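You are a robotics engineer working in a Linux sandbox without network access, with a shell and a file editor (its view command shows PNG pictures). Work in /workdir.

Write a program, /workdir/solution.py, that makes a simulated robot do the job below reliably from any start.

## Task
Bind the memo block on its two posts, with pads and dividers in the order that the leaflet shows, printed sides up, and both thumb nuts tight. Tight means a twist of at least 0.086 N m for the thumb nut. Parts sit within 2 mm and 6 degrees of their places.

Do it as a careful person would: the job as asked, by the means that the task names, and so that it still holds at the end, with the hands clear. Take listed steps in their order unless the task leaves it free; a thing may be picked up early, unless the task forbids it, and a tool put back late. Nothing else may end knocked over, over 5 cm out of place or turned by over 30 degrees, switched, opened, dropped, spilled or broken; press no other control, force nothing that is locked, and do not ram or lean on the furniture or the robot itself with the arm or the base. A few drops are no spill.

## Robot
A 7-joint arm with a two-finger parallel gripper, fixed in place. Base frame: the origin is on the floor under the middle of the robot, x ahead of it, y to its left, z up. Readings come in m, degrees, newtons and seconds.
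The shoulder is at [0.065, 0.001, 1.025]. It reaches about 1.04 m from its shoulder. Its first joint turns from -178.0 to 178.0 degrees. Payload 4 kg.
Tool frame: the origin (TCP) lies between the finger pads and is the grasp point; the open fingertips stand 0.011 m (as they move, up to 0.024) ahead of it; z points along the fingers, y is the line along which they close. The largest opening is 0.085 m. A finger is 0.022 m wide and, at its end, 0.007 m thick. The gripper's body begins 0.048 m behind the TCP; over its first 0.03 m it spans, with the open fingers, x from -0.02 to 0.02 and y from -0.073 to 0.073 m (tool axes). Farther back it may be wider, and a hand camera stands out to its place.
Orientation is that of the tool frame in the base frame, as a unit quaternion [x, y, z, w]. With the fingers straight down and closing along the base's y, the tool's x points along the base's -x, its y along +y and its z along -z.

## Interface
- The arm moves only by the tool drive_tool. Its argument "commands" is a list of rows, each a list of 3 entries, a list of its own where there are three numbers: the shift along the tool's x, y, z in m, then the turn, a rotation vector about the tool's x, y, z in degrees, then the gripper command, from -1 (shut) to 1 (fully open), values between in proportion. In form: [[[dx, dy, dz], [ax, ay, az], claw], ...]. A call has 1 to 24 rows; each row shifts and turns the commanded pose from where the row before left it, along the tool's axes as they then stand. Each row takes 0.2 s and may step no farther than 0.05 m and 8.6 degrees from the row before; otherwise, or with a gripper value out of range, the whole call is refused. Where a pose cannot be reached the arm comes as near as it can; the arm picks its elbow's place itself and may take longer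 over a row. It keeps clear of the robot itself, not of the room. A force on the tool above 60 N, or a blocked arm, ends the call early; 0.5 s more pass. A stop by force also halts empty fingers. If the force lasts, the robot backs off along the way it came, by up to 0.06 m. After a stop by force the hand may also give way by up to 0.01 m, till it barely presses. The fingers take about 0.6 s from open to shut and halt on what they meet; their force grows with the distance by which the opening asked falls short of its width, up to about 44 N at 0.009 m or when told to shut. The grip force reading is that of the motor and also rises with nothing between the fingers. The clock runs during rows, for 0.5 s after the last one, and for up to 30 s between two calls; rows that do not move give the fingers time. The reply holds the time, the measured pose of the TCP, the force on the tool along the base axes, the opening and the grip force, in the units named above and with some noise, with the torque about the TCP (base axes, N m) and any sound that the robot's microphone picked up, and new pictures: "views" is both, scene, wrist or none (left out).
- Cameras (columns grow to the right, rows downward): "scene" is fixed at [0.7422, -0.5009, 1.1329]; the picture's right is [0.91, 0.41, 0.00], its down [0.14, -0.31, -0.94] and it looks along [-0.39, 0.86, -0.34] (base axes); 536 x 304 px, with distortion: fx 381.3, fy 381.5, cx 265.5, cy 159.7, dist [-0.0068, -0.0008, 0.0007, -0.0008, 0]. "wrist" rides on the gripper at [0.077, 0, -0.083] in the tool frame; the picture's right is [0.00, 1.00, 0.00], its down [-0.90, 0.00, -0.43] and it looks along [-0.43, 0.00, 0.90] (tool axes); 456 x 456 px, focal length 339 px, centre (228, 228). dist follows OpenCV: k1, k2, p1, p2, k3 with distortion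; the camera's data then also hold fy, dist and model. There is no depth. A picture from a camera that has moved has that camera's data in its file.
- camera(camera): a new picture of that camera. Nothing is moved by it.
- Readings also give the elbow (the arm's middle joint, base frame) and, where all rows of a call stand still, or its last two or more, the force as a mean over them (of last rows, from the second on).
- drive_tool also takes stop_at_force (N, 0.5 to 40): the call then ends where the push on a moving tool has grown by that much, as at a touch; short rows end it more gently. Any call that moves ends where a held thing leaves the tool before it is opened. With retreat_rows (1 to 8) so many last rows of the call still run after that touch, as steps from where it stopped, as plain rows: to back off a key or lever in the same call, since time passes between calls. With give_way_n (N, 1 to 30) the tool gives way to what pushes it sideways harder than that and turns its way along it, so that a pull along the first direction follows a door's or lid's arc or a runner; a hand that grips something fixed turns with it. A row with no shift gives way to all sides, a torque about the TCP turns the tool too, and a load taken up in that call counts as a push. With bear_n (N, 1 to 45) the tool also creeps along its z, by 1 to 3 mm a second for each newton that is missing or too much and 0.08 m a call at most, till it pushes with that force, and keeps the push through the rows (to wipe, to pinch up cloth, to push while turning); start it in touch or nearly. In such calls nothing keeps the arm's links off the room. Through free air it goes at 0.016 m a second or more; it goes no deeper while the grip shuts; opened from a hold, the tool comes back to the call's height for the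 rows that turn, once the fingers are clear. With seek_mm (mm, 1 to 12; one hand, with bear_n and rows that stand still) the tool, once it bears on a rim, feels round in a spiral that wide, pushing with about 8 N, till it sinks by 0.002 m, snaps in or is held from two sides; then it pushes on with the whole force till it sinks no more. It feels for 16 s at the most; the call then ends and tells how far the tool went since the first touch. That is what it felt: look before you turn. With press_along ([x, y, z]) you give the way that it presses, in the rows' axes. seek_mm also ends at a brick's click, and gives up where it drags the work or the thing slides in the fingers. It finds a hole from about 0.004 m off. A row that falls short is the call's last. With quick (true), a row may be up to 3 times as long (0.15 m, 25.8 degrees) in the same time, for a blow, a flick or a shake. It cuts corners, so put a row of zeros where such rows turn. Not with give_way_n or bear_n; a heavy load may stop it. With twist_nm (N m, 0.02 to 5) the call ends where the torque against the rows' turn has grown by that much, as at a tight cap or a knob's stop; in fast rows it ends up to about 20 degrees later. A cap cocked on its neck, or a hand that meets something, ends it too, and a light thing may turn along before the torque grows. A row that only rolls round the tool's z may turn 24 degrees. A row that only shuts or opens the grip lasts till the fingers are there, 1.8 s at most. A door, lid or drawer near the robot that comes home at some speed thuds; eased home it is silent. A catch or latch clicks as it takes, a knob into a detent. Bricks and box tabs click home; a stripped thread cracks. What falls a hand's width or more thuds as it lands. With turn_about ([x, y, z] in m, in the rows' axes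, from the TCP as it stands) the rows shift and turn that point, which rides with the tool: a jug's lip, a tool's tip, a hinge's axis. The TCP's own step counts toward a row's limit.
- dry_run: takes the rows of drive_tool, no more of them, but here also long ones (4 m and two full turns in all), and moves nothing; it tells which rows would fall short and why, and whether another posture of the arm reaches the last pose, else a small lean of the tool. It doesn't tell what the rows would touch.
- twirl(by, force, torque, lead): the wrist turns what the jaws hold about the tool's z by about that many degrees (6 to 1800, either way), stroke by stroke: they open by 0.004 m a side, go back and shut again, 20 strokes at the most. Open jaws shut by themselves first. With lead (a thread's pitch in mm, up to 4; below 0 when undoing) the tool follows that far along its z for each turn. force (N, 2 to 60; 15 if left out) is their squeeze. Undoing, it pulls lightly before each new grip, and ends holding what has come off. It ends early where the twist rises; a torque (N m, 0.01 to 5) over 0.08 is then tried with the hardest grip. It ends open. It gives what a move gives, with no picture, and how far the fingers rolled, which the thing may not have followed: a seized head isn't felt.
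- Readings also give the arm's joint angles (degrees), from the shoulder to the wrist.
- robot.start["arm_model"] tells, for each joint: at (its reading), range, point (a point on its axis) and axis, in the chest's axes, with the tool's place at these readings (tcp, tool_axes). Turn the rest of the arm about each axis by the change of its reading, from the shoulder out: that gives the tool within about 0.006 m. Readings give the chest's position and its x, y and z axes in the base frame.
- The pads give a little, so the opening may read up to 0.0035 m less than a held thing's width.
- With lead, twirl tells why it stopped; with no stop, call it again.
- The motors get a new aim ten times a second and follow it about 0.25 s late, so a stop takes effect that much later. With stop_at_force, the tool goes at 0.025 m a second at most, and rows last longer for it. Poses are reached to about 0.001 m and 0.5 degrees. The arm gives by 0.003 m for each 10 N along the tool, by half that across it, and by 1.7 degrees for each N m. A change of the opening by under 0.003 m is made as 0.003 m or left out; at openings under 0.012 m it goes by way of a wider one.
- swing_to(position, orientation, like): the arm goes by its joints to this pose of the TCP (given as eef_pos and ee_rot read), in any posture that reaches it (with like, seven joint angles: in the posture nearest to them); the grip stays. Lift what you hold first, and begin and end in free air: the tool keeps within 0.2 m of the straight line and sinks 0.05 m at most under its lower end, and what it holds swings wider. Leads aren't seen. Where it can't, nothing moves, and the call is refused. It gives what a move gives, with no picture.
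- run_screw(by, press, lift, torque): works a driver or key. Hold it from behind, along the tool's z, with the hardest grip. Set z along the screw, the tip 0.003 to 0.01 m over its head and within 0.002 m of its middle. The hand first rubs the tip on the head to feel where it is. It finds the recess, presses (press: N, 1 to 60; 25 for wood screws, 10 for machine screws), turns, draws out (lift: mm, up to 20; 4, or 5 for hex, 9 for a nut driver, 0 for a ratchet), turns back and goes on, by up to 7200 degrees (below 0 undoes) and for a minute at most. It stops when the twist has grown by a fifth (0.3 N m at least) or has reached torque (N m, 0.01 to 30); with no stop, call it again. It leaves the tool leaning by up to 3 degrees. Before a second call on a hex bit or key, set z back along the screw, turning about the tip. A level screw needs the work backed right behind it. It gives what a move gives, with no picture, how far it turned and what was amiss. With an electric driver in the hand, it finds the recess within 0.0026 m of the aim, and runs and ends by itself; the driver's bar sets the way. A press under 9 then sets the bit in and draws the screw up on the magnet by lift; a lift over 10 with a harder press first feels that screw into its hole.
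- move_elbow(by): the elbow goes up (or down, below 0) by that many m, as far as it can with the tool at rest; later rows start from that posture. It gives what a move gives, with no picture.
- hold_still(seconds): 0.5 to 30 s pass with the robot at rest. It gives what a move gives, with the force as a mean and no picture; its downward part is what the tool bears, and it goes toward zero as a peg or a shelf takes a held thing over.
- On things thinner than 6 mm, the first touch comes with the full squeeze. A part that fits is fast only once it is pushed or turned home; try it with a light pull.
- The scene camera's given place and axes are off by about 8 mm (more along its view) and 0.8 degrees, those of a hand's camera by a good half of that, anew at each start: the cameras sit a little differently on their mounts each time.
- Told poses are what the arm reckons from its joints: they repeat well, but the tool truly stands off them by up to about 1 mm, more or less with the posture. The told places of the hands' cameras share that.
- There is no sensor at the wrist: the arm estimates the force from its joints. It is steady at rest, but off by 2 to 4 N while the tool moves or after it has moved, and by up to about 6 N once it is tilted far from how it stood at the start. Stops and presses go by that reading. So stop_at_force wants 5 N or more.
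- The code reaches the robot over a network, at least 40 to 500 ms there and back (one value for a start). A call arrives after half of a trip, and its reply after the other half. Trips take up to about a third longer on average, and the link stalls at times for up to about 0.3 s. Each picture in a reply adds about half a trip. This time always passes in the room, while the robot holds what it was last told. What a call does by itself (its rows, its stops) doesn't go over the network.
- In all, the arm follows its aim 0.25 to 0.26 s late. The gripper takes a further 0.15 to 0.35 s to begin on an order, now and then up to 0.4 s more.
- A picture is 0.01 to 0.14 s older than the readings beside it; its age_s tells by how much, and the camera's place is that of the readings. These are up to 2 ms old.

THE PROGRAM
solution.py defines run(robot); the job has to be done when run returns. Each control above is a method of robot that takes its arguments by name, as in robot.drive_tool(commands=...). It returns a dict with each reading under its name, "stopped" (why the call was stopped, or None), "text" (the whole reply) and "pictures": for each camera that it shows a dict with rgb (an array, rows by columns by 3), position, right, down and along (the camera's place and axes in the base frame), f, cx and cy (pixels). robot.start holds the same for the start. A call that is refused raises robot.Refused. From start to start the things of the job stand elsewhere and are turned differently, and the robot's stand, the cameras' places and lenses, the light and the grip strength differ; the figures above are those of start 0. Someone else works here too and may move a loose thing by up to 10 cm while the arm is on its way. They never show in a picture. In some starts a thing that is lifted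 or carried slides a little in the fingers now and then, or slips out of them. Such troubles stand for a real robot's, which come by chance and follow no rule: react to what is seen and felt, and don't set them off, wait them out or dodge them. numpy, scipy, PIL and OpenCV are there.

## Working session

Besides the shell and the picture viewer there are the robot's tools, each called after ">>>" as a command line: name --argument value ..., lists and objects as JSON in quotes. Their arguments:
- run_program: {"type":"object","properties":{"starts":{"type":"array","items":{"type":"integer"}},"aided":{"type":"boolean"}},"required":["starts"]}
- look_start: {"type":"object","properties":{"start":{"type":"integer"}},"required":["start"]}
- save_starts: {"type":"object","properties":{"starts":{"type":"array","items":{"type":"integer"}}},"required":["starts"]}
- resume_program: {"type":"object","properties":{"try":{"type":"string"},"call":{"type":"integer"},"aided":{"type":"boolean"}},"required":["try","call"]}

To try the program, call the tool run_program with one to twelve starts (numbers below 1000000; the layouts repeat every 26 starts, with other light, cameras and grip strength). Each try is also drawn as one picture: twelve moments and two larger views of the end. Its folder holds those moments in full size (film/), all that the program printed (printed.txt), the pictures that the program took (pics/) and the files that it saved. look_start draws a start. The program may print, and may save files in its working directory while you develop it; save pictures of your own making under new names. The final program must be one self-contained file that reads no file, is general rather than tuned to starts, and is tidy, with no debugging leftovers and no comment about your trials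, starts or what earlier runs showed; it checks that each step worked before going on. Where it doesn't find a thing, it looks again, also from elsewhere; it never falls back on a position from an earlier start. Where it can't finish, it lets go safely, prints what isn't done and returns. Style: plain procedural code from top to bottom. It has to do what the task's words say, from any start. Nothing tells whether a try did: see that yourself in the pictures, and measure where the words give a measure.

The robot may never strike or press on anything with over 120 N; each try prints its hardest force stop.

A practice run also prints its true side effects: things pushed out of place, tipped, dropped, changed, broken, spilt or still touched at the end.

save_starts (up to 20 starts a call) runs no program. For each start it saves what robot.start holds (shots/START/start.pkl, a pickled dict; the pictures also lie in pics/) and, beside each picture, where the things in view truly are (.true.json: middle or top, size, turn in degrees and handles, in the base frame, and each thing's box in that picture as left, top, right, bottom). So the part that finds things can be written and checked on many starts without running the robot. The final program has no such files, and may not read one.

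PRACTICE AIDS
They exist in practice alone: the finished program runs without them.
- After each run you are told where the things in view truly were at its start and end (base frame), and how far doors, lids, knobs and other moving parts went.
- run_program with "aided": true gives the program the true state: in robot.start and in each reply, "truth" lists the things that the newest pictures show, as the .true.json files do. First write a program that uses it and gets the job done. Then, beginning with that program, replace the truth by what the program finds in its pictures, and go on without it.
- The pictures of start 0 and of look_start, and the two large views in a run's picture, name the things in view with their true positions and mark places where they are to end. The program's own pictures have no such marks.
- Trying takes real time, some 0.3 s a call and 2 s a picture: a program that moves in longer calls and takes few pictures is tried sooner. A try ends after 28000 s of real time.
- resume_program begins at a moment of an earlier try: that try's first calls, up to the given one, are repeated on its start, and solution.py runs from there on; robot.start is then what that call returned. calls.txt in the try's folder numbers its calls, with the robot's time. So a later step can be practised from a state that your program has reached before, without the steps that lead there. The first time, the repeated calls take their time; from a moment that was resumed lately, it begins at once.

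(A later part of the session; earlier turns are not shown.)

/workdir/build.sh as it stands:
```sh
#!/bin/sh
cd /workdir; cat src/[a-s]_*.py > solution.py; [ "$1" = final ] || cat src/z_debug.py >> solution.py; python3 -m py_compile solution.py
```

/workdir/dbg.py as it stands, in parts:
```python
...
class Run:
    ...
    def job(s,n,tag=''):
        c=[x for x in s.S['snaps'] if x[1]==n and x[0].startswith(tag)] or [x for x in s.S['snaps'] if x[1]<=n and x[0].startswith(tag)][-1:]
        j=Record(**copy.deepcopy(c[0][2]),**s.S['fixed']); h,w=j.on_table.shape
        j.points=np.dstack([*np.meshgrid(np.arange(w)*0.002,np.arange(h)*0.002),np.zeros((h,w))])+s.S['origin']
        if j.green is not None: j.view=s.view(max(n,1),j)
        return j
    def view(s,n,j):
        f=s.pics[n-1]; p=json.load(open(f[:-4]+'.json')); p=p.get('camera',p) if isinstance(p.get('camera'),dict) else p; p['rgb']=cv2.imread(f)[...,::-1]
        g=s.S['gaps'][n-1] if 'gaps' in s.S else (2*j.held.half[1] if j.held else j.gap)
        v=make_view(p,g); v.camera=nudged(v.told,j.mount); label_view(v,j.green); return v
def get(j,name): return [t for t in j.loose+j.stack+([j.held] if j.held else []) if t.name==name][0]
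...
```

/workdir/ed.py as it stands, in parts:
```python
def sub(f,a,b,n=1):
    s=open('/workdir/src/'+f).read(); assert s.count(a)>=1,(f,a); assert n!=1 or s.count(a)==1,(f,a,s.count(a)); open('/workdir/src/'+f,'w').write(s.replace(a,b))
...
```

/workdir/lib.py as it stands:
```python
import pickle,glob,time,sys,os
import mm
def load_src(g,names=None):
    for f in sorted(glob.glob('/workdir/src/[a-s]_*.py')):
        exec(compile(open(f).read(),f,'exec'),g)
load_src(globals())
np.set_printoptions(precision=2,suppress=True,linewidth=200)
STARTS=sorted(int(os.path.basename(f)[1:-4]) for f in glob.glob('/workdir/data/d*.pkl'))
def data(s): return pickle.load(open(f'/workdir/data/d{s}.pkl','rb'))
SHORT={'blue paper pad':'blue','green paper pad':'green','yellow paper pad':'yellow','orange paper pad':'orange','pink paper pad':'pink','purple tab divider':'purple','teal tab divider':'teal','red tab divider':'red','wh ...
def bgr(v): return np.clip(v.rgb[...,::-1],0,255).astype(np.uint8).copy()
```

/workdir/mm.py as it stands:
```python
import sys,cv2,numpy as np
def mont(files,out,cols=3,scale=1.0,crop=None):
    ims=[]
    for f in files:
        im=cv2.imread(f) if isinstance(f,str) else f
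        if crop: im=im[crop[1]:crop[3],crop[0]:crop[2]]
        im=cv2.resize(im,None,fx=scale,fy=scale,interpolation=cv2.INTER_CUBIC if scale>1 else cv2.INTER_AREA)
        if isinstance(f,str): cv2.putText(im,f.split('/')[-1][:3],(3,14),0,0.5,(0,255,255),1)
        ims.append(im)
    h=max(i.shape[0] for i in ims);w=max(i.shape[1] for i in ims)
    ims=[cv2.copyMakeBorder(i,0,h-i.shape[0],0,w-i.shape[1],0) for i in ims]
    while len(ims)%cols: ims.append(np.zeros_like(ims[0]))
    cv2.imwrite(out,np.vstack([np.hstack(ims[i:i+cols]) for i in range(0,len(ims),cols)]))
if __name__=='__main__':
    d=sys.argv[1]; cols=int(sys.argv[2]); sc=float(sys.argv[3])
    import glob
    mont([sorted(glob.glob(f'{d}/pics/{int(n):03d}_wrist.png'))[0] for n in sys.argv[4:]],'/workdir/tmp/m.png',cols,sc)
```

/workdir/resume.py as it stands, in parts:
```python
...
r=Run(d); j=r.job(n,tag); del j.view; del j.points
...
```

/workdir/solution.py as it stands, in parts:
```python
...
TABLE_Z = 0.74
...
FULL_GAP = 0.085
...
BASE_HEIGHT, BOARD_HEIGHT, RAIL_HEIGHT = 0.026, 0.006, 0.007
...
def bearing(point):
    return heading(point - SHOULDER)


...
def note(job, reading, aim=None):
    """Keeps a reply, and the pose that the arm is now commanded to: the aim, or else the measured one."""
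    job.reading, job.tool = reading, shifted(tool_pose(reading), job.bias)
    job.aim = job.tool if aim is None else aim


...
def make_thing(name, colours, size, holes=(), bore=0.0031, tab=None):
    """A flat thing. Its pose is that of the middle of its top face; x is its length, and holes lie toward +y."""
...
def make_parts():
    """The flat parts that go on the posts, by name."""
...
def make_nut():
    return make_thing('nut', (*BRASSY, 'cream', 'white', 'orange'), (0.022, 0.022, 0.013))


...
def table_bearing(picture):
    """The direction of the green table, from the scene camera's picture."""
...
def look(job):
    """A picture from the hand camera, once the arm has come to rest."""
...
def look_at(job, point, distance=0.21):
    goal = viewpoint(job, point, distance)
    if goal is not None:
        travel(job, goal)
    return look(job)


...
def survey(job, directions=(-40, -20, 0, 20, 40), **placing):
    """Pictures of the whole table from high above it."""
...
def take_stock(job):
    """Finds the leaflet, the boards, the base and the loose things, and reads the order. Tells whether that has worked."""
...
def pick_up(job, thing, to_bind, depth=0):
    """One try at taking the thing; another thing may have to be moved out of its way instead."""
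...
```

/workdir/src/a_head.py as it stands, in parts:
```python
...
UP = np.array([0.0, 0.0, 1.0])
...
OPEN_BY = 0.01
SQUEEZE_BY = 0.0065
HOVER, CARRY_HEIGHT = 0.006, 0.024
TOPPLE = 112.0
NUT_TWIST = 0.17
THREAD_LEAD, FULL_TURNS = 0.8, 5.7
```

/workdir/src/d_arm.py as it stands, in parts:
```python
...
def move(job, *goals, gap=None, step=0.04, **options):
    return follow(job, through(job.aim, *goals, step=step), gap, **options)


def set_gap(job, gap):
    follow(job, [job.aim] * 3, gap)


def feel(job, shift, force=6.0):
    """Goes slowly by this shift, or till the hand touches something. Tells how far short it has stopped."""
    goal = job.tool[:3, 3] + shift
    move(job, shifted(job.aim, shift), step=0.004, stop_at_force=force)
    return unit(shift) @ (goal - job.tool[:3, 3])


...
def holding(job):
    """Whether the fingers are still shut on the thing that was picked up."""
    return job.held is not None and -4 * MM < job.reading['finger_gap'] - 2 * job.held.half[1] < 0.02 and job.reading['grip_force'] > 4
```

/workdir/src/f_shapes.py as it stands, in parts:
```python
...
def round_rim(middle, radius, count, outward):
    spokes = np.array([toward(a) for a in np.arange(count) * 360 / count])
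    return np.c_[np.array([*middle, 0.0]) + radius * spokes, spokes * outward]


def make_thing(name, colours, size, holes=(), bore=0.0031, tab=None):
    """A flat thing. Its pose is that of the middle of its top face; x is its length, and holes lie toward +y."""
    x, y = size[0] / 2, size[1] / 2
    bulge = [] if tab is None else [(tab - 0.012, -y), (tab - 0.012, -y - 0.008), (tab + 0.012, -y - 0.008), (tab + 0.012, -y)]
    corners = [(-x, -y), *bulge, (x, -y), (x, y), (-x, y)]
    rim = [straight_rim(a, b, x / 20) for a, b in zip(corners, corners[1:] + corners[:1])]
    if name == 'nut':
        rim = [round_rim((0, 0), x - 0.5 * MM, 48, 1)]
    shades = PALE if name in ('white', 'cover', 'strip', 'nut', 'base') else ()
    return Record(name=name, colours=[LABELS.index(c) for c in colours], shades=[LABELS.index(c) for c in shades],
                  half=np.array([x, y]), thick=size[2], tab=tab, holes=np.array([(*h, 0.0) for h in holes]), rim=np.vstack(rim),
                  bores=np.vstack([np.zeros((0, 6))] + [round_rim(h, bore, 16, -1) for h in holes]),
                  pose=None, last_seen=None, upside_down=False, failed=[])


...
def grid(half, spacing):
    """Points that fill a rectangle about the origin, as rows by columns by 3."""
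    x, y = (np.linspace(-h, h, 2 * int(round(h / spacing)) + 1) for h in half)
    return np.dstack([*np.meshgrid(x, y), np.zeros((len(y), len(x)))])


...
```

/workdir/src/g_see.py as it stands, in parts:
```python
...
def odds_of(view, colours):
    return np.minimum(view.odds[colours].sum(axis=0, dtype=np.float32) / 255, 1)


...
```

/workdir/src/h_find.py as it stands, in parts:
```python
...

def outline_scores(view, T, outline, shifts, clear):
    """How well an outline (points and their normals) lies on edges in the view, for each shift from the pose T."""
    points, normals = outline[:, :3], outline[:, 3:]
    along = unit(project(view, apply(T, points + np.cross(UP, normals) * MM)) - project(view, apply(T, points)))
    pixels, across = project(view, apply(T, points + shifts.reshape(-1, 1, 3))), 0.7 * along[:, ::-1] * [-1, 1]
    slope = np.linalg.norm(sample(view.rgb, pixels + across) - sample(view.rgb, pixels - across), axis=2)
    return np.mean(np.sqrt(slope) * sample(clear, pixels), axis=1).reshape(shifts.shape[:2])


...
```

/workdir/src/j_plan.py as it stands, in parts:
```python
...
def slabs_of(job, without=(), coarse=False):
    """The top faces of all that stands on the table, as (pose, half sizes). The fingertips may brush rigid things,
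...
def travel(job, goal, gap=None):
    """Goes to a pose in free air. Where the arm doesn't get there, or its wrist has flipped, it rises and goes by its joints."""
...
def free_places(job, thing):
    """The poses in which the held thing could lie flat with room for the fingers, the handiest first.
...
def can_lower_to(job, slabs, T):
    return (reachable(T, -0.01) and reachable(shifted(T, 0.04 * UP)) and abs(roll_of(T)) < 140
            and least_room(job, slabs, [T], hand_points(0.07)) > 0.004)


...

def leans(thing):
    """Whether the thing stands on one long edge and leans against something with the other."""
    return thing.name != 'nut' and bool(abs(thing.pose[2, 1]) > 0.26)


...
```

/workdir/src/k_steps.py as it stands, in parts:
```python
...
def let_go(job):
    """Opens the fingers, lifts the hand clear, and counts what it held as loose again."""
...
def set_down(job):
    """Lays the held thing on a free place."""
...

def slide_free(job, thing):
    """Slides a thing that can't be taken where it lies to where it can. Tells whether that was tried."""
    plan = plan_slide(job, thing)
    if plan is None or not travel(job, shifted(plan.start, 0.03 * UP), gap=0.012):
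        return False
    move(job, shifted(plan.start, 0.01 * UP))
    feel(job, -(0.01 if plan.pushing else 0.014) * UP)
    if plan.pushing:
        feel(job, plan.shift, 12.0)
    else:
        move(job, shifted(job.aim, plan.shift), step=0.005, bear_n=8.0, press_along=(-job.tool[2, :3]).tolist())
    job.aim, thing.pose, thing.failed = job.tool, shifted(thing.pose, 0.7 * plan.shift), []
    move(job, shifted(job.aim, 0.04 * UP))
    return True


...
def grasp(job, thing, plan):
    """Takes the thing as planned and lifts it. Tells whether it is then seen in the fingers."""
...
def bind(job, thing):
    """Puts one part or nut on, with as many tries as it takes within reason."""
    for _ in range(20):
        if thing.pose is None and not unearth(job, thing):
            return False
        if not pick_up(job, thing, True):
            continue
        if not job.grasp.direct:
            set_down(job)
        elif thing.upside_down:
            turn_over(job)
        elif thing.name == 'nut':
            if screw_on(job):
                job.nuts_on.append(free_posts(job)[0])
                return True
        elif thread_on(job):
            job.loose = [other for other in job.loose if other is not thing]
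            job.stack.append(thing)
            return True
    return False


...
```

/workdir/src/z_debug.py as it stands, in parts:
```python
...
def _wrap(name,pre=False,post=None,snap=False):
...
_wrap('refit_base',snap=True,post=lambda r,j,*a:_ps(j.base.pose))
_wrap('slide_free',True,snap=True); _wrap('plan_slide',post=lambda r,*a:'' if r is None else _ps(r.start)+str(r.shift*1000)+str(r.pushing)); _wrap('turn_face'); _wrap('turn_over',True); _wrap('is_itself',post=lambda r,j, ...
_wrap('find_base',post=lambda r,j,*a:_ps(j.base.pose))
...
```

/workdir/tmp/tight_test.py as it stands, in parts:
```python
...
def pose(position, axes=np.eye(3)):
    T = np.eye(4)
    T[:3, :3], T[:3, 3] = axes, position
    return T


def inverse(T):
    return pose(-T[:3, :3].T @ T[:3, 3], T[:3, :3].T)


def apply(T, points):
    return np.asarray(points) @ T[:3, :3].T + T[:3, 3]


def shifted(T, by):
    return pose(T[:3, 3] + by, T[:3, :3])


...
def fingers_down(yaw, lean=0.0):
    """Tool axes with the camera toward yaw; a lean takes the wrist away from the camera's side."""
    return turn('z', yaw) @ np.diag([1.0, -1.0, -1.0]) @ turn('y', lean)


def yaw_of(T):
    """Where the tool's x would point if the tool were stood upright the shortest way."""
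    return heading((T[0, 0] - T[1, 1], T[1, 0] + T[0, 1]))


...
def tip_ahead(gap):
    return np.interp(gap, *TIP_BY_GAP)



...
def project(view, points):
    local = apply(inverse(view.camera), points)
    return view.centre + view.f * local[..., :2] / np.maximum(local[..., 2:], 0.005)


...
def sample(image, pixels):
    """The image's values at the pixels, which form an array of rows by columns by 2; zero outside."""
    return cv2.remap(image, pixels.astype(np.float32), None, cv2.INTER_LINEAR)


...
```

```bash
cd /workdir && python3 - <<'P'
from ed import *
sub('a_head.py','TOPPLE = 112.0\n','TOPPLE, NUT_TIPPING = 112.0, (-20.0, 60.0)\n')
sub('f_shapes.py','upside_down=False, failed','upside_down=False, on_side=False, failed')
sub('h_find.py','def outline_scores(','''def bore_contrast(T, view):
    """How much darker than all its surroundings the darkest spot about the middle of a nut's top is, as a ratio."""
    ring = round_rim((0, 0), 0.0045, 12, 1)[:, :3]
    spots = grid((0.004, 0.004), 0.0005).reshape(-1, 1, 3) + np.vstack([0.4 * ring, ring])
    level = sample(view.rgb[..., 1].copy(), project(view, apply(T, spots))) + 5
    return np.max(np.percentile(level[:, 12:], 20, axis=1) / level[:, :12].mean(axis=1))


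def outline_scores(''')
sub('j_plan.py','def leans(thing):','''def tips_over(place, yaw, lean):
    """The tool's pose that has the fingertips just clear of the ground, on both sides of a nut at this place."""
    axes = fingers_down(yaw, lean)
    return pose(place[:3, 3] + (0.011 * (abs(axes[2, 0]) - 1) - 0.0005) * UP - tip_ahead(0.022) * axes[:, 2], axes)


def tipping_place(job):
    """A free place for the held nut at which the hand has room to lean back and forth, or None."""
    slabs = slabs_of(job)
    for place in free_places(job, job.held):
        T = place @ inverse(job.grip)
        if all(can_lower_to(job, slabs, way) for way in [T] + [tips_over(place, yaw_of(T), lean) for lean in np.linspace(*NUT_TIPPING, 5)]):
            return place
    return None


def leans(thing):''')
sub('k_steps.py','def slide_free(job, thing):','''def stand_up(job):
    """Tips the held nut from its cap onto its side, and from its side onto its hub. For each quarter turn the fingers
    take it from the ground leaning back, and put it down leaning forward."""
    nut, place = job.held, tipping_place(job)
    if place is None or not (travel(job, shifted(place @ inverse(job.grip), 0.02 * UP)) and holding(job)):
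        return set_down(job)
    feel(job, -0.019 * UP)
    rocking = [tips_over(place, yaw_of(job.aim), lean) for lean in np.linspace(*NUT_TIPPING, 5)]
    for _ in range(1 if nut.on_side else 2):
        set_gap(job, 2 * nut.half[1] + OPEN_BY)
        move(job, *(shifted(T, 0.004 * UP) for T in rocking[::-1] if T[2, 0] < job.aim[2, 0] + 0.01))
        feel(job, (rocking[0] - job.tool)[:3, 3])
        set_gap(job, 2 * nut.half[1] - SQUEEZE_BY)
        move(job, *(shifted(T, 0.006 * UP) for T in rocking))
        feel(job, (rocking[-1] - job.tool)[:3, 3])
    job.grip, nut.on_side = inverse(job.tool) @ place, False
    let_go(job)


def slide_free(job, thing):''')
sub('k_steps.py','''        if not job.grasp.direct:
            set_down(job)''','''        if thing.name == 'nut' and (thing.on_side or bore_contrast(job.view.tool @ job.grip, job.view) > 1.6):
            stand_up(job)
        elif not job.grasp.direct:
            set_down(job)''')
sub('z_debug.py',"_wrap('turn_face');","_wrap('turn_face'); _wrap('stand_up',True,snap=True); _wrap('tipping_place'); _wrap('bore_contrast',post=lambda r,*a:'%.2f'%r);")
P
./build.sh; cat resume.py; python3 - <<'P'
from dbg import *
import glob,re
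out=[]
for d in sorted(glob.glob('runs/03[2-9]_start*')):
    try: r=Run(os.path.basename(d))
    except Exception as e: continue
    for s in r.S['snaps']:
        if s[0].startswith('refit_held') and s[2].get('held') is not None and s[2]['held'].name=='nut':
            j=r.job(s[1],'refit_held'); v=j.view
            out.append((round(float(bore_contrast(v.tool@j.grip,v)),2),os.path.basename(d),s[1]))
out.sort(); print(len(out)); print(out[:3]); print(out[-22:])
P
```

```text
"""python3 resume.py RUN VIEW [TAG] [MAXTHINGS] [extra.py]: solution.py := program that goes on from that view of that run (dev only)"""
from dbg import *
import base64,zlib,subprocess
d,n=sys.argv[1],int(sys.argv[2]); tag=sys.argv[3] if len(sys.argv)>3 else ''; k=int(sys.argv[4]) if len(sys.argv)>4 else 99
r=Run(d); j=r.job(n,tag); del j.view; del j.points
for t in j.loose+j.stack+[j.held]*(j.held is not None):
    f=make_parts().get(t.name) or make_nut(); t.colours=f.colours
    for a,b in vars(f).items(): vars(t).setdefault(a,b)
subprocess.run('./build.sh'); blob=base64.b64encode(zlib.compress(pickle.dumps((j,r.S['origin'])))).decode()
open('solution.py','a').write(f'''
def _run(robot):
    import base64,zlib
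    job,origin=_pk.loads(zlib.decompress(base64.b64decode({blob!r})))
    h,w=job.on_table.shape; job.points=np.dstack([*np.meshgrid(np.arange(w)*0.002,np.arange(h)*0.002),np.zeros((h,w))])+origin
    job.robot=robot; note(job,robot.start); _J[0]=job; look(job)
    if 'before' in globals(): before(job)
    if job.held is not None: set_down(job)
    things=[t for n in job.order+['nut'] for t in job.loose if t.name==n]
    for t in things[:{k}]:
        if not bind(job,t): print('NOT DONE',t.name); break
    travel(job, high_pose(job.bearing, 20), gap=FULL_GAP)
'''+(open(sys.argv[5]).read() if len(sys.argv)>5 else ''))
if 'clocks' in r.S: print(os.path.basename(r.d),'call',min((l.split() for l in open(r.d+'/calls.txt')),key=lambda l:abs(float(l[1])-r.S['clocks'][n-1])))
228
[(0.82, '035_start124', 123), (0.86, '035_start122', 100), (0.86, '035_start122', 101)]
[(1.01, '039_start145', 99), (1.02, '035_start127', 132), (1.02, '039_start125', 117), (1.02, '039_start141', 128), (1.02, '039_start141', 134), (1.02, '039_start142', 114), (1.02, '039_start143', 105), (1.03, '035_start115', 106), (1.03, '036_start125', 108), (1.03, '036_start135', 99), (1.04, '035_start117', 116), (1.04, '039_start125', 113), (1.05, '039_start141', 129), (1.1, '039_start125', 109), (1.11, '036_start125', 114), (1.2, '035_start122', 105), (4.58, '039_start133', 111), (5.23, '039_start133', 112), (6.13, '039_start133', 106), (6.78, '039_start133', 105), (6.85, '039_start133', 110), (7.53, '039_start133', 104)]
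```

```bash
cd /workdir && sed -i 's/job.view) > 1.6)/job.view) > 2.2)/' src/k_steps.py && python3 resume.py 039_start133 101 pick_up 1
```

```text
039_start133 call ['573', '1031.3', 's', 'drive_tool']
```

>>> resume_program --try "039_start133" --call 573

```text
start 133: the program ran to its end; ended at 1338 s after 86 calls; force stops 0; side effects: none; picture: runs/041_start133/film.png
truly, at the start (base frame, m): memo block base middle [0.359, 0.461, 0.773], turned -15.0 degrees; blue paper pad middle [0.051, 0.624, 0.753], turned 57.0 degrees; purple tab divider middle [0.564, 0.312, 0.754], turned -41.0 degrees; green paper pad middle [-0.011, 0.737, 0.746], turned 55.0 degrees; teal tab divider middle [0.253, 0.653, 0.754], turned -46.0 degrees; yellow paper pad middle [0.72, 0.248, 0.753], turned 17.0 degrees; red tab divider middle [0.122, 0.524, 0.754], turned -46.0 degrees; orange paper pad middle [0.184, 0.792, 0.75], turned -87.0 degrees; white tab divider middle [0.677, 0.214, 0.754], turned -41.0 degrees; pink paper pad middle [0.105, 0.457, 0.746], turned 132.0 degrees; floral memo cover middle [0.546, 0.093, 0.756], turned 72.0 degrees; brass binding strip middle [0.559, 0.078, 0.754], turned -41.0 degrees; thumb nut middle [0.419, 0.317, 0.746], turned -107.0 degrees; thumb nut middle [0.253, 0.392, 0.746], turned 178.0 degrees; memo block leaflet middle [0.509, 0.635, 0.873], turned -45.0 degrees; cover board middle [0.563, 0.196, 0.746], turned -41.0 degrees
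truly, at the end (base frame, m): memo block base middle [0.358, 0.465, 0.773], turned -15.0 degrees; blue paper pad middle [0.359, 0.467, 0.768], turned -15.0 degrees; purple tab divider middle [0.358, 0.462, 0.771], turned -15.0 degrees; green paper pad middle [0.359, 0.466, 0.774], turned -15.0 degrees; teal tab divider middle [0.357, 0.463, 0.777], turned -15.0 degrees; yellow paper pad middle [0.358, 0.467, 0.78], turned -15.0 degrees; red tab divider middle [0.358, 0.462, 0.783], turned -15.0 degrees; orange paper pad middle [0.359, 0.467, 0.786], turned -15.0 degrees; white tab divider middle [0.357, 0.463, 0.789], turned -15.0 degrees; pink paper pad middle [0.358, 0.467, 0.792], turned -15.0 degrees; floral memo cover middle [0.358, 0.467, 0.796], turned -16.0 degrees; brass binding strip middle [0.362, 0.483, 0.798], turned -16.0 degrees; thumb nut middle [0.328, 0.492, 0.806], turned -118.0 degrees; thumb nut middle [0.398, 0.474, 0.806], turned 8.0 degrees
stack 11 nuts 2 views 9 cpu 7
```

```bash
cd /workdir && ./build.sh && cut -c1-200 runs/041_start133/log.txt | head -70
```

```text
 1032 v1   pick_up nut True
 1035 v2    best_grasp nut -> plan(spin45 lean0 shift0 depth9.5 cost0.0 roll-13 direct) (297.0 375.9 755.3 y-0.0 t0.0) sh1.00
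 1039 v3    best_grasp nut -> plan(spin45 lean0 shift0 depth9.5 cost0.0 roll-9 direct) (298.3 377.4 753.3 y3.8 t0.0) sh1.00
 1044 v3    feel  -> 0.25m  z767.3
 1048 v4    refit_held  -> 1.55m (-0.1 0.0 15.7 y44.8 t0.1) gap21.7 F19 sh0.31 1.00
 1048 v4   pick_up -> True gap21.7 F19
 1048 v4   bore_contrast  -> 5.15 5.15
 1048 v4   stand_up
 1048 v4    tipping_place -> (439.5 326.3 753.3 y60.0 t0.0) 
 1057 v4    feel  -> -0.20m  z769.9
 1062 v4    feel  -> -0.26m  z767.6
 1068 v4    feel  -> 1.40m  z764.6
 1074 v4    feel  -> -0.89m  z767.1
 1080 v4    feel  -> -0.14m  z763.1
 1084 v4   stand_up -> None 
 1084 v4   pick_up nut True
 1087 v5    best_grasp nut -> plan(spin45 lean0 shift0 depth9.5 cost0.0 roll3 direct) (441.5 319.0 753.3 y-1.8 t0.0) sh1.00
 1092 v6    best_grasp nut -> plan(spin45 lean0 shift0 depth9.5 cost0.0 roll-1 direct) (441.5 319.2 753.3 y-5.9 t0.0) sh1.00
 1105 v6    feel  -> -0.78m  z766.3
 1109 v7    refit_held  -> 0.58m (-1.0 -0.1 13.8 y44.9 t0.5) gap21.7 F20 sh0.65 0.90
 1109 v7   pick_up -> True gap21.7 F20
 1109 v7   bore_contrast  -> 0.96 0.96
 1109 v7   screw_on
 1109 v7    hover_over_posts
 1109 v7     sighting_pose (400.1 470.4 839.5 y54.1 t0.0) -> (413.1 411.7 859.5 y54.1 t0.0) [ 28. -53.  20.]
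 1114 v8     refit_held  -> 0.24m (-1.1 -0.1 14.0 y44.9 t0.5) gap21.7 F20 sh0.88 0.92
 1114 v8     refit_base  -> True (358.2 464.2 766.2 y-15.7 t0.0)
 1117 v9     refit_held  -> 0.21m (-1.3 -0.1 14.1 y44.9 t0.5) gap21.7 F20 sh0.88 0.94
 1117 v9    hover_over_posts -> (398.8 473.7 839.9 y54.4 t0.0) 
 1131 v9    ease_down (398.8 473.7 839.9 y54.4 t0.0) -> 9.34m of 12.0 miss [0.19 0.07] F[-1.8, -1.1, 4.8]
 1131 v9    start_nut -> (398.8 473.7 839.9 y54.4 t0.0) z830.5
 1148 v9    twirl None z827.6 910.0 [-1.4, 1.5, -0.6] 
 1210 v9    twirl None z826.5 900.0 [0.2, 0.1, -0.9] 
 1281 v9    twirl the twist at the wrist rose to the torque asked for z826.0 270.0 [-0.3, -0.4, -0.5] 
 1319 v9    twirl the twist at the wrist rose to the torque asked for z826.0 2.0 [0.4, 0.9, -0.8] 
 1332 v9    tighten -> True 
 1333 v9   screw_on -> True 
```

```bash
cd /workdir && cat > tmp/wheel_collect.py <<'P'

def _run(robot):
    parts, nuts = make_parts(), [make_nut(), make_nut()]
    job = Record(robot=robot, gap=FULL_GAP, bias=np.zeros(3), mount=np.zeros(6), green=None, table_z=TABLE_Z, held=None, stack=[], nuts_on=[],
                 loose=[*parts.values(), *nuts], bearing=table_bearing(robot.start['pictures']['scene']),
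                 leaflet=make_thing('leaflet', ['white', 'grey'], (0.42, 0.3, 0.001)),
                 base=make_thing('base', ['grey', 'white', 'cream'], (0.1391, 0.0734, BASE_HEIGHT)))
    note(job, robot.start); _J[0]=job
    take_stock(job)
    nut=nuts[0]
    if not any(pick_up(job,nut,True) for _ in range(3)): return
    nut.on_side=True; stand_up(job)
    p=nut.pose[:3,3].copy(); print('WHEEL',p,yaw_of(job.aim),'from view',_NV[0]+1)
    for d in (0.21,0.33): look_at(job,p,d); _SN_add(job)
    for dy in (0,45,90,-60):
        T=pose(p+0.045*UP,fingers_down(bearing(p)+dy))
        if travel(job,T,gap=0.032): look(job); _SN_add(job)
    survey(job); _SN_add(job)
def _SN_add(job): mark(job)
def mark(job): pass
_wrap('mark',snap=True)
P
./build.sh; cat tmp/wheel_collect.py >> solution.py; sed -n 1,32p src/z_debug.py | cut -c1-220
```

```text
# ==== dev only
import pickle as _pk, copy as _cp, time as _tm, traceback as _tb
np.set_printoptions(precision=2,suppress=True,linewidth=220)
_LOG=[]; _J=[None]; _SN=[]; _NV=[0]; _DEPTH=[0]
def _p(*a):
    j=_J[0]; _LOG.append(('%5.0f v%-3d '%(j.reading['clock'],_NV[0]) if j is not None and hasattr(j,'reading') else '')+' '*_DEPTH[0]+' '.join(str(x) for x in a))
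def _ps(T): return 'None' if T is None else '(%.1f %.1f %.1f y%.1f t%.1f)'%(*(T[:3,3]*1000),heading(T[:3,0]),angle_between(T[:3,2],UP*np.sign(T[2,2])))
def _fm(x):
    if isinstance(x,np.ndarray) and x.shape==(4,4): return _ps(x)
    if isinstance(x,Record) and hasattr(x,'name'): return x.name
    if isinstance(x,Record) and hasattr(x,'cost'): return 'plan(%sspin%d lean%d shift%.0f depth%.1f cost%.1f roll%.0f %s)'%('' if x.square else 'skew%d/%d '%(x.skew,x.roll),x.spin,x.lean,x.shift*1000,x.depth*1000,x.cost,
    if isinstance(x,Record): return ''
    if isinstance(x,(float,np.floating)): return '%.2fm'%(x*1000) if abs(x)<0.1 else '%.2f'%x
    if isinstance(x,list) and x and isinstance(x[0],np.ndarray): return ''
    if isinstance(x,(list,tuple)): return '['+' '.join(_fm(y) for y in x[:4])+']'
    if isinstance(x,np.ndarray): return ''
    return str(x)
def _snap(tag):
    j=_J[0]; _SN.append((tag,_NV[0],_cp.deepcopy({k:v for k,v in vars(j).items() if k not in('robot','view','reading','points','on_table','near_table')})))
def _wrap(name,pre=False,post=None,snap=False):
    f=globals()[name]
    def g(*a,**k):
        if a and isinstance(a[0],Record) and hasattr(a[0],'robot'): _J[0]=a[0]
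        if snap: _snap(name+' '+' '.join(_fm(x) for x in a[1:2]))
        if pre: _p(name,*[_fm(x) for x in a[1:]]); _DEPTH[0]+=1
        try: r=f(*a,**k)
        finally: _DEPTH[0]-=pre
        e=post(r,*a) if post else ''
        if e is not None: _p(name,*([] if pre else [_fm(x) for x in a[1:2]]),'->',_fm(r),e)
        return r
```

>>> run_program --starts '[136,140,142,125,131,145]'

```text
start 136: the program ran to its end; ended at 161 s after 74 calls; force stops 0; side effects: none; picture: runs/042_start136/film.png
truly, at the start (base frame, m): memo block base middle [0.466, 0.306, 0.773], turned 178.0 degrees; blue paper pad middle [0.075, 0.486, 0.746], turned 130.0 degrees; purple tab divider middle [0.715, 0.181, 0.754], turned -47.0 degrees; green paper pad middle [0.2, 0.546, 0.753], turned 69.0 degrees; teal tab divider middle [0.397, 0.499, 0.754], turned -45.0 degrees; yellow paper pad middle [0.646, 0.207, 0.755], turned 30.0 degrees; red tab divider middle [0.267, 0.368, 0.754], turned -45.0 degrees; orange paper pad middle [0.293, 0.607, 0.755], turned -45.0 degrees; white tab divider middle [0.817, 0.071, 0.754], turned -47.0 degrees; pink paper pad middle [0.385, 0.661, 0.742], turned 132.0 degrees; floral memo cover middle [0.851, 0.002, 0.752], turned -162.0 degrees; brass binding strip middle [0.685, -0.052, 0.754], turned -47.0 degrees; thumb nut middle [0.477, 0.153, 0.746], turned -173.0 degrees; thumb nut middle [0.734, -0.048, 0.752], turned -56.0 degrees; pad board middle [0.281, 0.489, 0.746], turned -45.0 degrees
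truly, at the end (base frame, m): memo block base middle [0.466, 0.306, 0.773], turned 178.0 degrees; blue paper pad middle [0.075, 0.486, 0.746], turned 130.0 degrees; purple tab divider middle [0.715, 0.181, 0.754], turned -47.0 degrees; green paper pad middle [0.2, 0.546, 0.753], turned 69.0 degrees; teal tab divider middle [0.397, 0.499, 0.754], turned -45.0 degrees; yellow paper pad middle [0.646, 0.207, 0.755], turned 30.0 degrees; red tab divider middle [0.267, 0.368, 0.754], turned -45.0 degrees; orange paper pad middle [0.293, 0.607, 0.755], turned -45.0 degrees; white tab divider middle [0.817, 0.071, 0.754], turned -47.0 degrees; pink paper pad middle [0.385, 0.661, 0.742], turned 132.0 degrees; floral memo cover middle [0.851, 0.002, 0.752], turned -162.0 degrees; brass binding strip middle [0.685, -0.052, 0.754], turned -47.0 degrees; thumb nut middle [0.53, 0.156, 0.751], turned 46.0 degrees; thumb nut middle [0.734, -0.048, 0.752], turned -56.0 degrees; pad board middle [0.281, 0.489, 0.746], turned -45.0 degrees
WHEEL [0.53 0.15 0.75] -45.24330217567964 from view 13
stack 0 nuts 0 views 23 cpu 27

start 140: the program ran to its end; ended at 90 s after 39 calls; force stops 0; side effects: none; picture: runs/042_start140/film.png
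truly, at the start (base frame, m): memo block base middle [0.442, 0.414, 0.773], turned -34.0 degrees; blue paper pad middle [0.3, 0.54, 0.757], turned 73.0 degrees; purple tab divider middle [0.603, 0.285, 0.754], turned -42.0 degrees; green paper pad middle [0.22, 0.37, 0.75], turned 167.0 degrees; teal tab divider middle [0.309, 0.588, 0.754], turned -42.0 degrees; yellow paper pad middle [0.717, 0.125, 0.756], turned 27.0 degrees; red tab divider middle [0.187, 0.45, 0.754], turned -42.0 degrees; orange paper pad middle [0.283, 0.677, 0.753], turned 39.0 degrees; white tab divider middle [0.714, 0.185, 0.754], turned -42.0 degrees; pink paper pad middle [0.029, 0.601, 0.752], turned 2.0 degrees; floral memo cover middle [0.636, -0.007, 0.753], turned -102.0 degrees; brass binding strip middle [0.594, 0.051, 0.754], turned -42.0 degrees; thumb nut middle [0.374, 0.308, 0.746], turned -112.0 degrees; thumb nut middle [0.308, 0.307, 0.746], turned -20.0 degrees; memo block leaflet middle [0.573, 0.562, 0.873], turned -45.0 degrees; cover board middle [0.6, 0.169, 0.746], turned -42.0 degrees
truly, at the end (base frame, m): memo block base middle [0.442, 0.414, 0.773], turned -34.0 degrees; blue paper pad middle [0.3, 0.54, 0.757], turned 73.0 degrees; purple tab divider middle [0.603, 0.285, 0.754], turned -42.0 degrees; green paper pad middle [0.22, 0.37, 0.75], turned 167.0 degrees; teal tab divider middle [0.309, 0.588, 0.754], turned -42.0 degrees; yellow paper pad middle [0.717, 0.125, 0.756], turned 27.0 degrees; red tab divider middle [0.187, 0.45, 0.754], turned -42.0 degrees; orange paper pad middle [0.283, 0.677, 0.753], turned 39.0 degrees; pink paper pad middle [0.029, 0.601, 0.752], turned 2.0 degrees; floral memo cover middle [0.636, -0.007, 0.753], turned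 -102.0 degrees; brass binding strip middle [0.594, 0.051, 0.754], turned -42.0 degrees; thumb nut middle [0.372, 0.311, 0.746], turned -118.0 degrees; thumb nut middle [0.308, 0.307, 0.746], turned -20.0 degrees; cover board middle [0.6, 0.169, 0.746], turned -42.0 degrees; memo block leaflet middle [0.573, 0.562, 0.873], turned -45.0 degrees; pad board middle [0.194, 0.572, 0.746], turned -42.0 degrees
job,nut,True) for _ in range(3)): return
           ~~~^^^^^^^^^^^^^^^^^^^^^^^^^^^^^^^^^^^^^^^^^
  File "solution.py", line 1968, in <genexpr>
    if not any(pick_up(job,nut,True) for _ in range(3)): return
               ~~~~~~~^^^^^^^^^^^^^^
  File "solution.py", line 1916, in g
    try: r=f(*a,**k)
           ~^^^^^^^^
  File "solution.py", line 1625, in pick_up
    views = [look_at(job, before[:3, 3])]
                          ~~~~~~^^^^^^^
TypeError: 'NoneType' object is not subscriptable

stack 0 nuts 0 views 11 cpu 21

start 142: the program ran to its end; ended at 188 s after 90 calls; force stops 0; side effects: none; picture: runs/042_start142/film.png
truly, at the start (base frame, m): memo block base middle [0.555, 0.416, 0.773], turned -24.0 degrees; blue paper pad middle [0.345, 0.845, 0.742], turned 110.0 degrees; purple tab divider middle [0.711, 0.326, 0.754], turned -45.0 degrees; green paper pad middle [0.089, 0.676, 0.752], turned 160.0 degrees; teal tab divider middle [0.376, 0.636, 0.754], turned -49.0 degrees; yellow paper pad middle [0.793, 0.296, 0.754], turned 123.0 degrees; red tab divider middle [0.238, 0.515, 0.754], turned -49.0 degrees; orange paper pad middle [0.459, 0.537, 0.742], turned -168.0 degrees; white tab divider middle [0.816, 0.22, 0.754], turned -46.0 degrees; pink paper pad middle [0.328, 0.459, 0.751], turned 145.0 degrees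; floral memo cover middle [0.778, 0.028, 0.745], turned -160.0 degrees; brass binding strip middle [0.689, 0.092, 0.754], turned -45.0 degrees; thumb nut middle [0.515, 0.202, 0.75], turned 30.0 degrees; thumb nut middle [0.492, 0.267, 0.746], turned 98.0 degrees; pad board middle [0.26, 0.634, 0.746], turned -49.0 degrees
truly, at the end (base frame, m): memo block base middle [0.555, 0.416, 0.773], turned -24.0 degrees; blue paper pad middle [0.345, 0.845, 0.742], turned 110.0 degrees; purple tab divider middle [0.711, 0.326, 0.754], turned -45.0 degrees; green paper pad middle [0.089, 0.676, 0.752], turned 160.0 degrees; teal tab divider middle [0.376, 0.636, 0.754], turned -49.0 degrees; yellow paper pad middle [0.793, 0.296, 0.754], turned 123.0 degrees; red tab divider middle [0.238, 0.515, 0.754], turned -49.0 degrees; orange paper pad middle [0.459, 0.537, 0.742], turned -168.0 degrees; white tab divider middle [0.816, 0.22, 0.754], turned -46.0 degrees; pink paper pad middle [0.328, 0.459, 0.751], turned 145.0 degrees; floral memo cover middle [0.778, 0.028, 0.745], turned -160.0 degrees; brass binding strip middle [0.689, 0.092, 0.754], turned -45.0 degrees; thumb nut middle [0.515, 0.202, 0.75], turned 30.0 degrees; thumb nut middle [0.468, 0.294, 0.751], turned -165.0 degrees; pad board middle [0.26, 0.634, 0.746], turned -49.0 degrees
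WHEEL [0.47 0.3  0.75] 104.77174130037609 from view 17
stack 0 nuts 0 views 27 cpu 27

start 125: the program ran to its end; ended at 193 s after 102 calls; force stops 0; side effects: none; picture: runs/042_start125/film.png
truly, at the start (base frame, m): memo block base middle [0.409, 0.401, 0.773], turned 117.0 degrees; blue paper pad middle [0.135, 0.448, 0.757], turned -119.0 degrees; purple tab divider middle [0.642, 0.247, 0.754], turned -41.0 degrees; green paper pad middle [0.238, 0.351, 0.751], turned 158.0 degrees; teal tab divider middle [0.304, 0.571, 0.754], turned -45.0 degrees; yellow paper pad middle [0.671, 0.056, 0.755], turned 4.0 degrees; red tab divider middle [0.175, 0.441, 0.754], turned -45.0 degrees; orange paper pad middle [0.313, 0.574, 0.757], turned 131.0 degrees; white tab divider middle [0.755, 0.148, 0.754], turned -41.0 degrees; pink paper pad middle [0.009, 0.616, 0.75], turned 171.0 degrees; floral memo cover middle [0.751, 0.247, 0.745], turned -29.0 degrees; brass binding strip middle [0.635, 0.013, 0.754], turned -41.0 degrees; thumb nut middle [0.498, 0.091, 0.752], turned -75.0 degrees; thumb nut middle [0.384, 0.225, 0.746], turned 159.0 degrees; pad board middle [0.189, 0.562, 0.746], turned -45.0 degrees
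truly, at the end (base frame, m): memo block base middle [0.409, 0.401, 0.773], turned 117.0 degrees; blue paper pad middle [0.135, 0.448, 0.757], turned -119.0 degrees; purple tab divider middle [0.642, 0.247, 0.754], turned -41.0 degrees; green paper pad middle [0.238, 0.351, 0.751], turned 158.0 degrees; teal tab divider middle [0.304, 0.571, 0.754], turned -45.0 degrees; yellow paper pad middle [0.671, 0.056, 0.755], turned 4.0 degrees; red tab divider middle [0.175, 0.441, 0.754], turned -45.0 degrees; orange paper pad middle [0.313, 0.574, 0.757], turned 131.0 degrees; white tab divider middle [0.755, 0.148, 0.754], turned -41.0 degrees; pink paper pad middle [0.009, 0.616, 0.75], turned 171.0 degrees; floral memo cover middle [0.751, 0.247, 0.745], turned -29.0 degrees; brass binding strip middle [0.635, 0.013, 0.754], turned -41.0 degrees; thumb nut middle [0.498, 0.091, 0.752], turned -75.0 degrees; thumb nut middle [0.484, 0.263, 0.751], turned -180.0 degrees; pad board middle [0.189, 0.562, 0.746], turned -45.0 degrees
WHEEL [0.48 0.27 0.75] 90.4328183338427 from view 19
stack 0 nuts 0 views 29 cpu 31

start 131: the program ran to its end; ended at 148 s after 76 calls; force stops 0; side effects: none; picture: runs/042_start131/film.png
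truly, at the start (base frame, m): memo block base middle [0.453, 0.47, 0.773], turned 84.0 degrees; blue paper pad middle [0.334, 0.578, 0.755], turned -45.0 degrees; purple tab divider middle [0.695, 0.31, 0.754], turned -42.0 degrees; green paper pad middle [0.087, 0.645, 0.75], turned -57.0 degrees; teal tab divider middle [0.397, 0.64, 0.754], turned -45.0 degrees; yellow paper pad middle [0.566, 0.366, 0.742], turned -75.0 degrees; red tab divider middle [0.267, 0.51, 0.754], turned -45.0 degrees; orange paper pad middle [0.33, 0.779, 0.75], turned -11.0 degrees; white tab divider middle [0.807, 0.21, 0.754], turned -42.0 degrees; pink paper pad middle [0.221, 0.554, 0.757], turned 99.0 degrees; floral memo cover middle [0.792, 0.055, 0.749], turned 142.0 degrees; brass binding strip middle [0.688, 0.076, 0.754], turned -42.0 degrees; thumb nut middle [0.592, 0.094, 0.748], turned 3.0 degrees; thumb nut middle [0.466, 0.301, 0.746], turned 152.0 degrees; pad board middle [0.281, 0.631, 0.746], turned -45.0 degrees
truly, at the end (base frame, m): memo block base middle [0.453, 0.47, 0.773], turned 84.0 degrees; blue paper pad middle [0.334, 0.578, 0.755], turned -45.0 degrees; purple tab divider middle [0.695, 0.31, 0.754], turned -42.0 degrees; green paper pad middle [0.087, 0.645, 0.75], turned -57.0 degrees; teal tab divider middle [0.397, 0.64, 0.754], turned -45.0 degrees; yellow paper pad middle [0.566, 0.366, 0.742], turned -75.0 degrees; red tab divider middle [0.267, 0.51, 0.754], turned -45.0 degrees; orange paper pad middle [0.33, 0.779, 0.75], turned -11.0 degrees; white tab divider middle [0.807, 0.21, 0.754], turned -42.0 degrees; pink paper pad middle [0.221, 0.554, 0.757], turned 99.0 degrees; floral memo cover middle [0.792, 0.055, 0.749], turned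 142.0 degrees; brass binding strip middle [0.688, 0.076, 0.754], turned -42.0 degrees; thumb nut middle [0.592, 0.094, 0.748], turned 3.0 degrees; thumb nut middle [0.461, 0.296, 0.751], turned 60.0 degrees; pad board middle [0.281, 0.631, 0.746], turned -45.0 degrees
WHEEL [0.46 0.29 0.75] -29.89117765058196 from view 15
stack 0 nuts 0 views 25 cpu 28

start 145: the program ran to its end; ended at 165 s after 77 calls; force stops 0; side effects: none; picture: runs/042_start145/film.png
truly, at the start (base frame, m): memo block base middle [0.37, 0.389, 0.773], turned 14.0 degrees; blue paper pad middle [0.275, 0.303, 0.742], turned 137.0 degrees; purple tab divider middle [0.64, 0.257, 0.754], turned -46.0 degrees; green paper pad middle [0.177, 0.696, 0.755], turned 124.0 degrees; teal tab divider middle [0.326, 0.569, 0.754], turned -44.0 degrees; yellow paper pad middle [0.738, 0.105, 0.754], turned 140.0 degrees; red tab divider middle [0.196, 0.439, 0.754], turned -45.0 degrees; orange paper pad middle [0.282, 0.806, 0.742], turned -140.0 degrees; white tab divider middle [0.745, 0.15, 0.754], turned -46.0 degrees; pink paper pad middle [0.332, 0.664, 0.751], turned 71.0 degrees; floral memo cover middle [0.701, 0.002, 0.75], turned -83.0 degrees; brass binding strip middle [0.617, 0.024, 0.754], turned -46.0 degrees; thumb nut middle [0.481, 0.281, 0.746], turned -110.0 degrees; thumb nut middle [0.42, 0.276, 0.746], turned 163.0 degrees; cover board middle [0.63, 0.142, 0.746], turned -46.0 degrees
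truly, at the end (base frame, m): memo block base middle [0.37, 0.389, 0.773], turned 14.0 degrees; blue paper pad middle [0.275, 0.303, 0.742], turned 137.0 degrees; purple tab divider middle [0.64, 0.257, 0.754], turned -46.0 degrees; green paper pad middle [0.177, 0.696, 0.755], turned 124.0 degrees; teal tab divider middle [0.326, 0.569, 0.754], turned -44.0 degrees; yellow paper pad middle [0.738, 0.105, 0.754], turned 140.0 degrees; red tab divider middle [0.196, 0.439, 0.754], turned -45.0 degrees; orange paper pad middle [0.282, 0.806, 0.742], turned -140.0 degrees; white tab divider middle [0.745, 0.15, 0.754], turned -46.0 degrees; pink paper pad middle [0.332, 0.664, 0.751], turned 71.0 degrees; floral memo cover middle [0.701, 0.002, 0.75], turned -83.0 degrees; brass binding strip middle [0.617, 0.024, 0.754], turned -46.0 degrees; thumb nut middle [0.481, 0.281, 0.746], turned -110.0 degrees; thumb nut middle [0.537, 0.157, 0.757], turned 165.0 degrees; pad board middle [0.211, 0.56, 0.746], turned -45.0 degrees
WHEEL [0.54 0.16 0.76] 74.87843456271943 from view 13
stack 0 nuts 0 views 23 cpu 25
```

```bash
cd /workdir && ./build.sh && cat > tmp/wheels.py <<'P'
from dbg import *
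W={136:((.53,.156,.751),46-90,13),142:((.468,.294,.751),-165-90,17),125:((.484,.263,.751),90,19),131:((.461,.296,.751),60-90,15),145:((.537,.157,.757),75,13)}
def cases():
    for s,(p,yaw,n0) in W.items():
        r=Run('042_start%d'%s); j=r.job(n0,'mark'); N=len(r.pics)
        yield s,j,np.array(p),yaw,[r.view(n,j) for n in range(n0,N+1)]
P
python3 - <<'P'
from tmp.wheels import *
import mm
ims=[]
for s,j,p,yaw,vs in cases():
    a=[];b=[]
    for v in vs[:6]+[vs[8]]:
        x,y=project(v,p[None])[0]; h=0.022*v.f/np.linalg.norm(v.camera[:3,3]-p); M=np.array([[75/h,0,75-x*75/h],[0,75/h,75-y*75/h]])
        a.append(cv2.warpAffine(bgr(v),M,(150,150))); b.append(cv2.cvtColor(cv2.warpAffine((odds_of(v,make_nut().colours)*255).astype(np.uint8),M,(150,150)),cv2.COLOR_GRAY2BGR))
    ims+=a+b
mm.mont(ims,'tmp/m.png',7,1)
P
```

```text
(no output)
```

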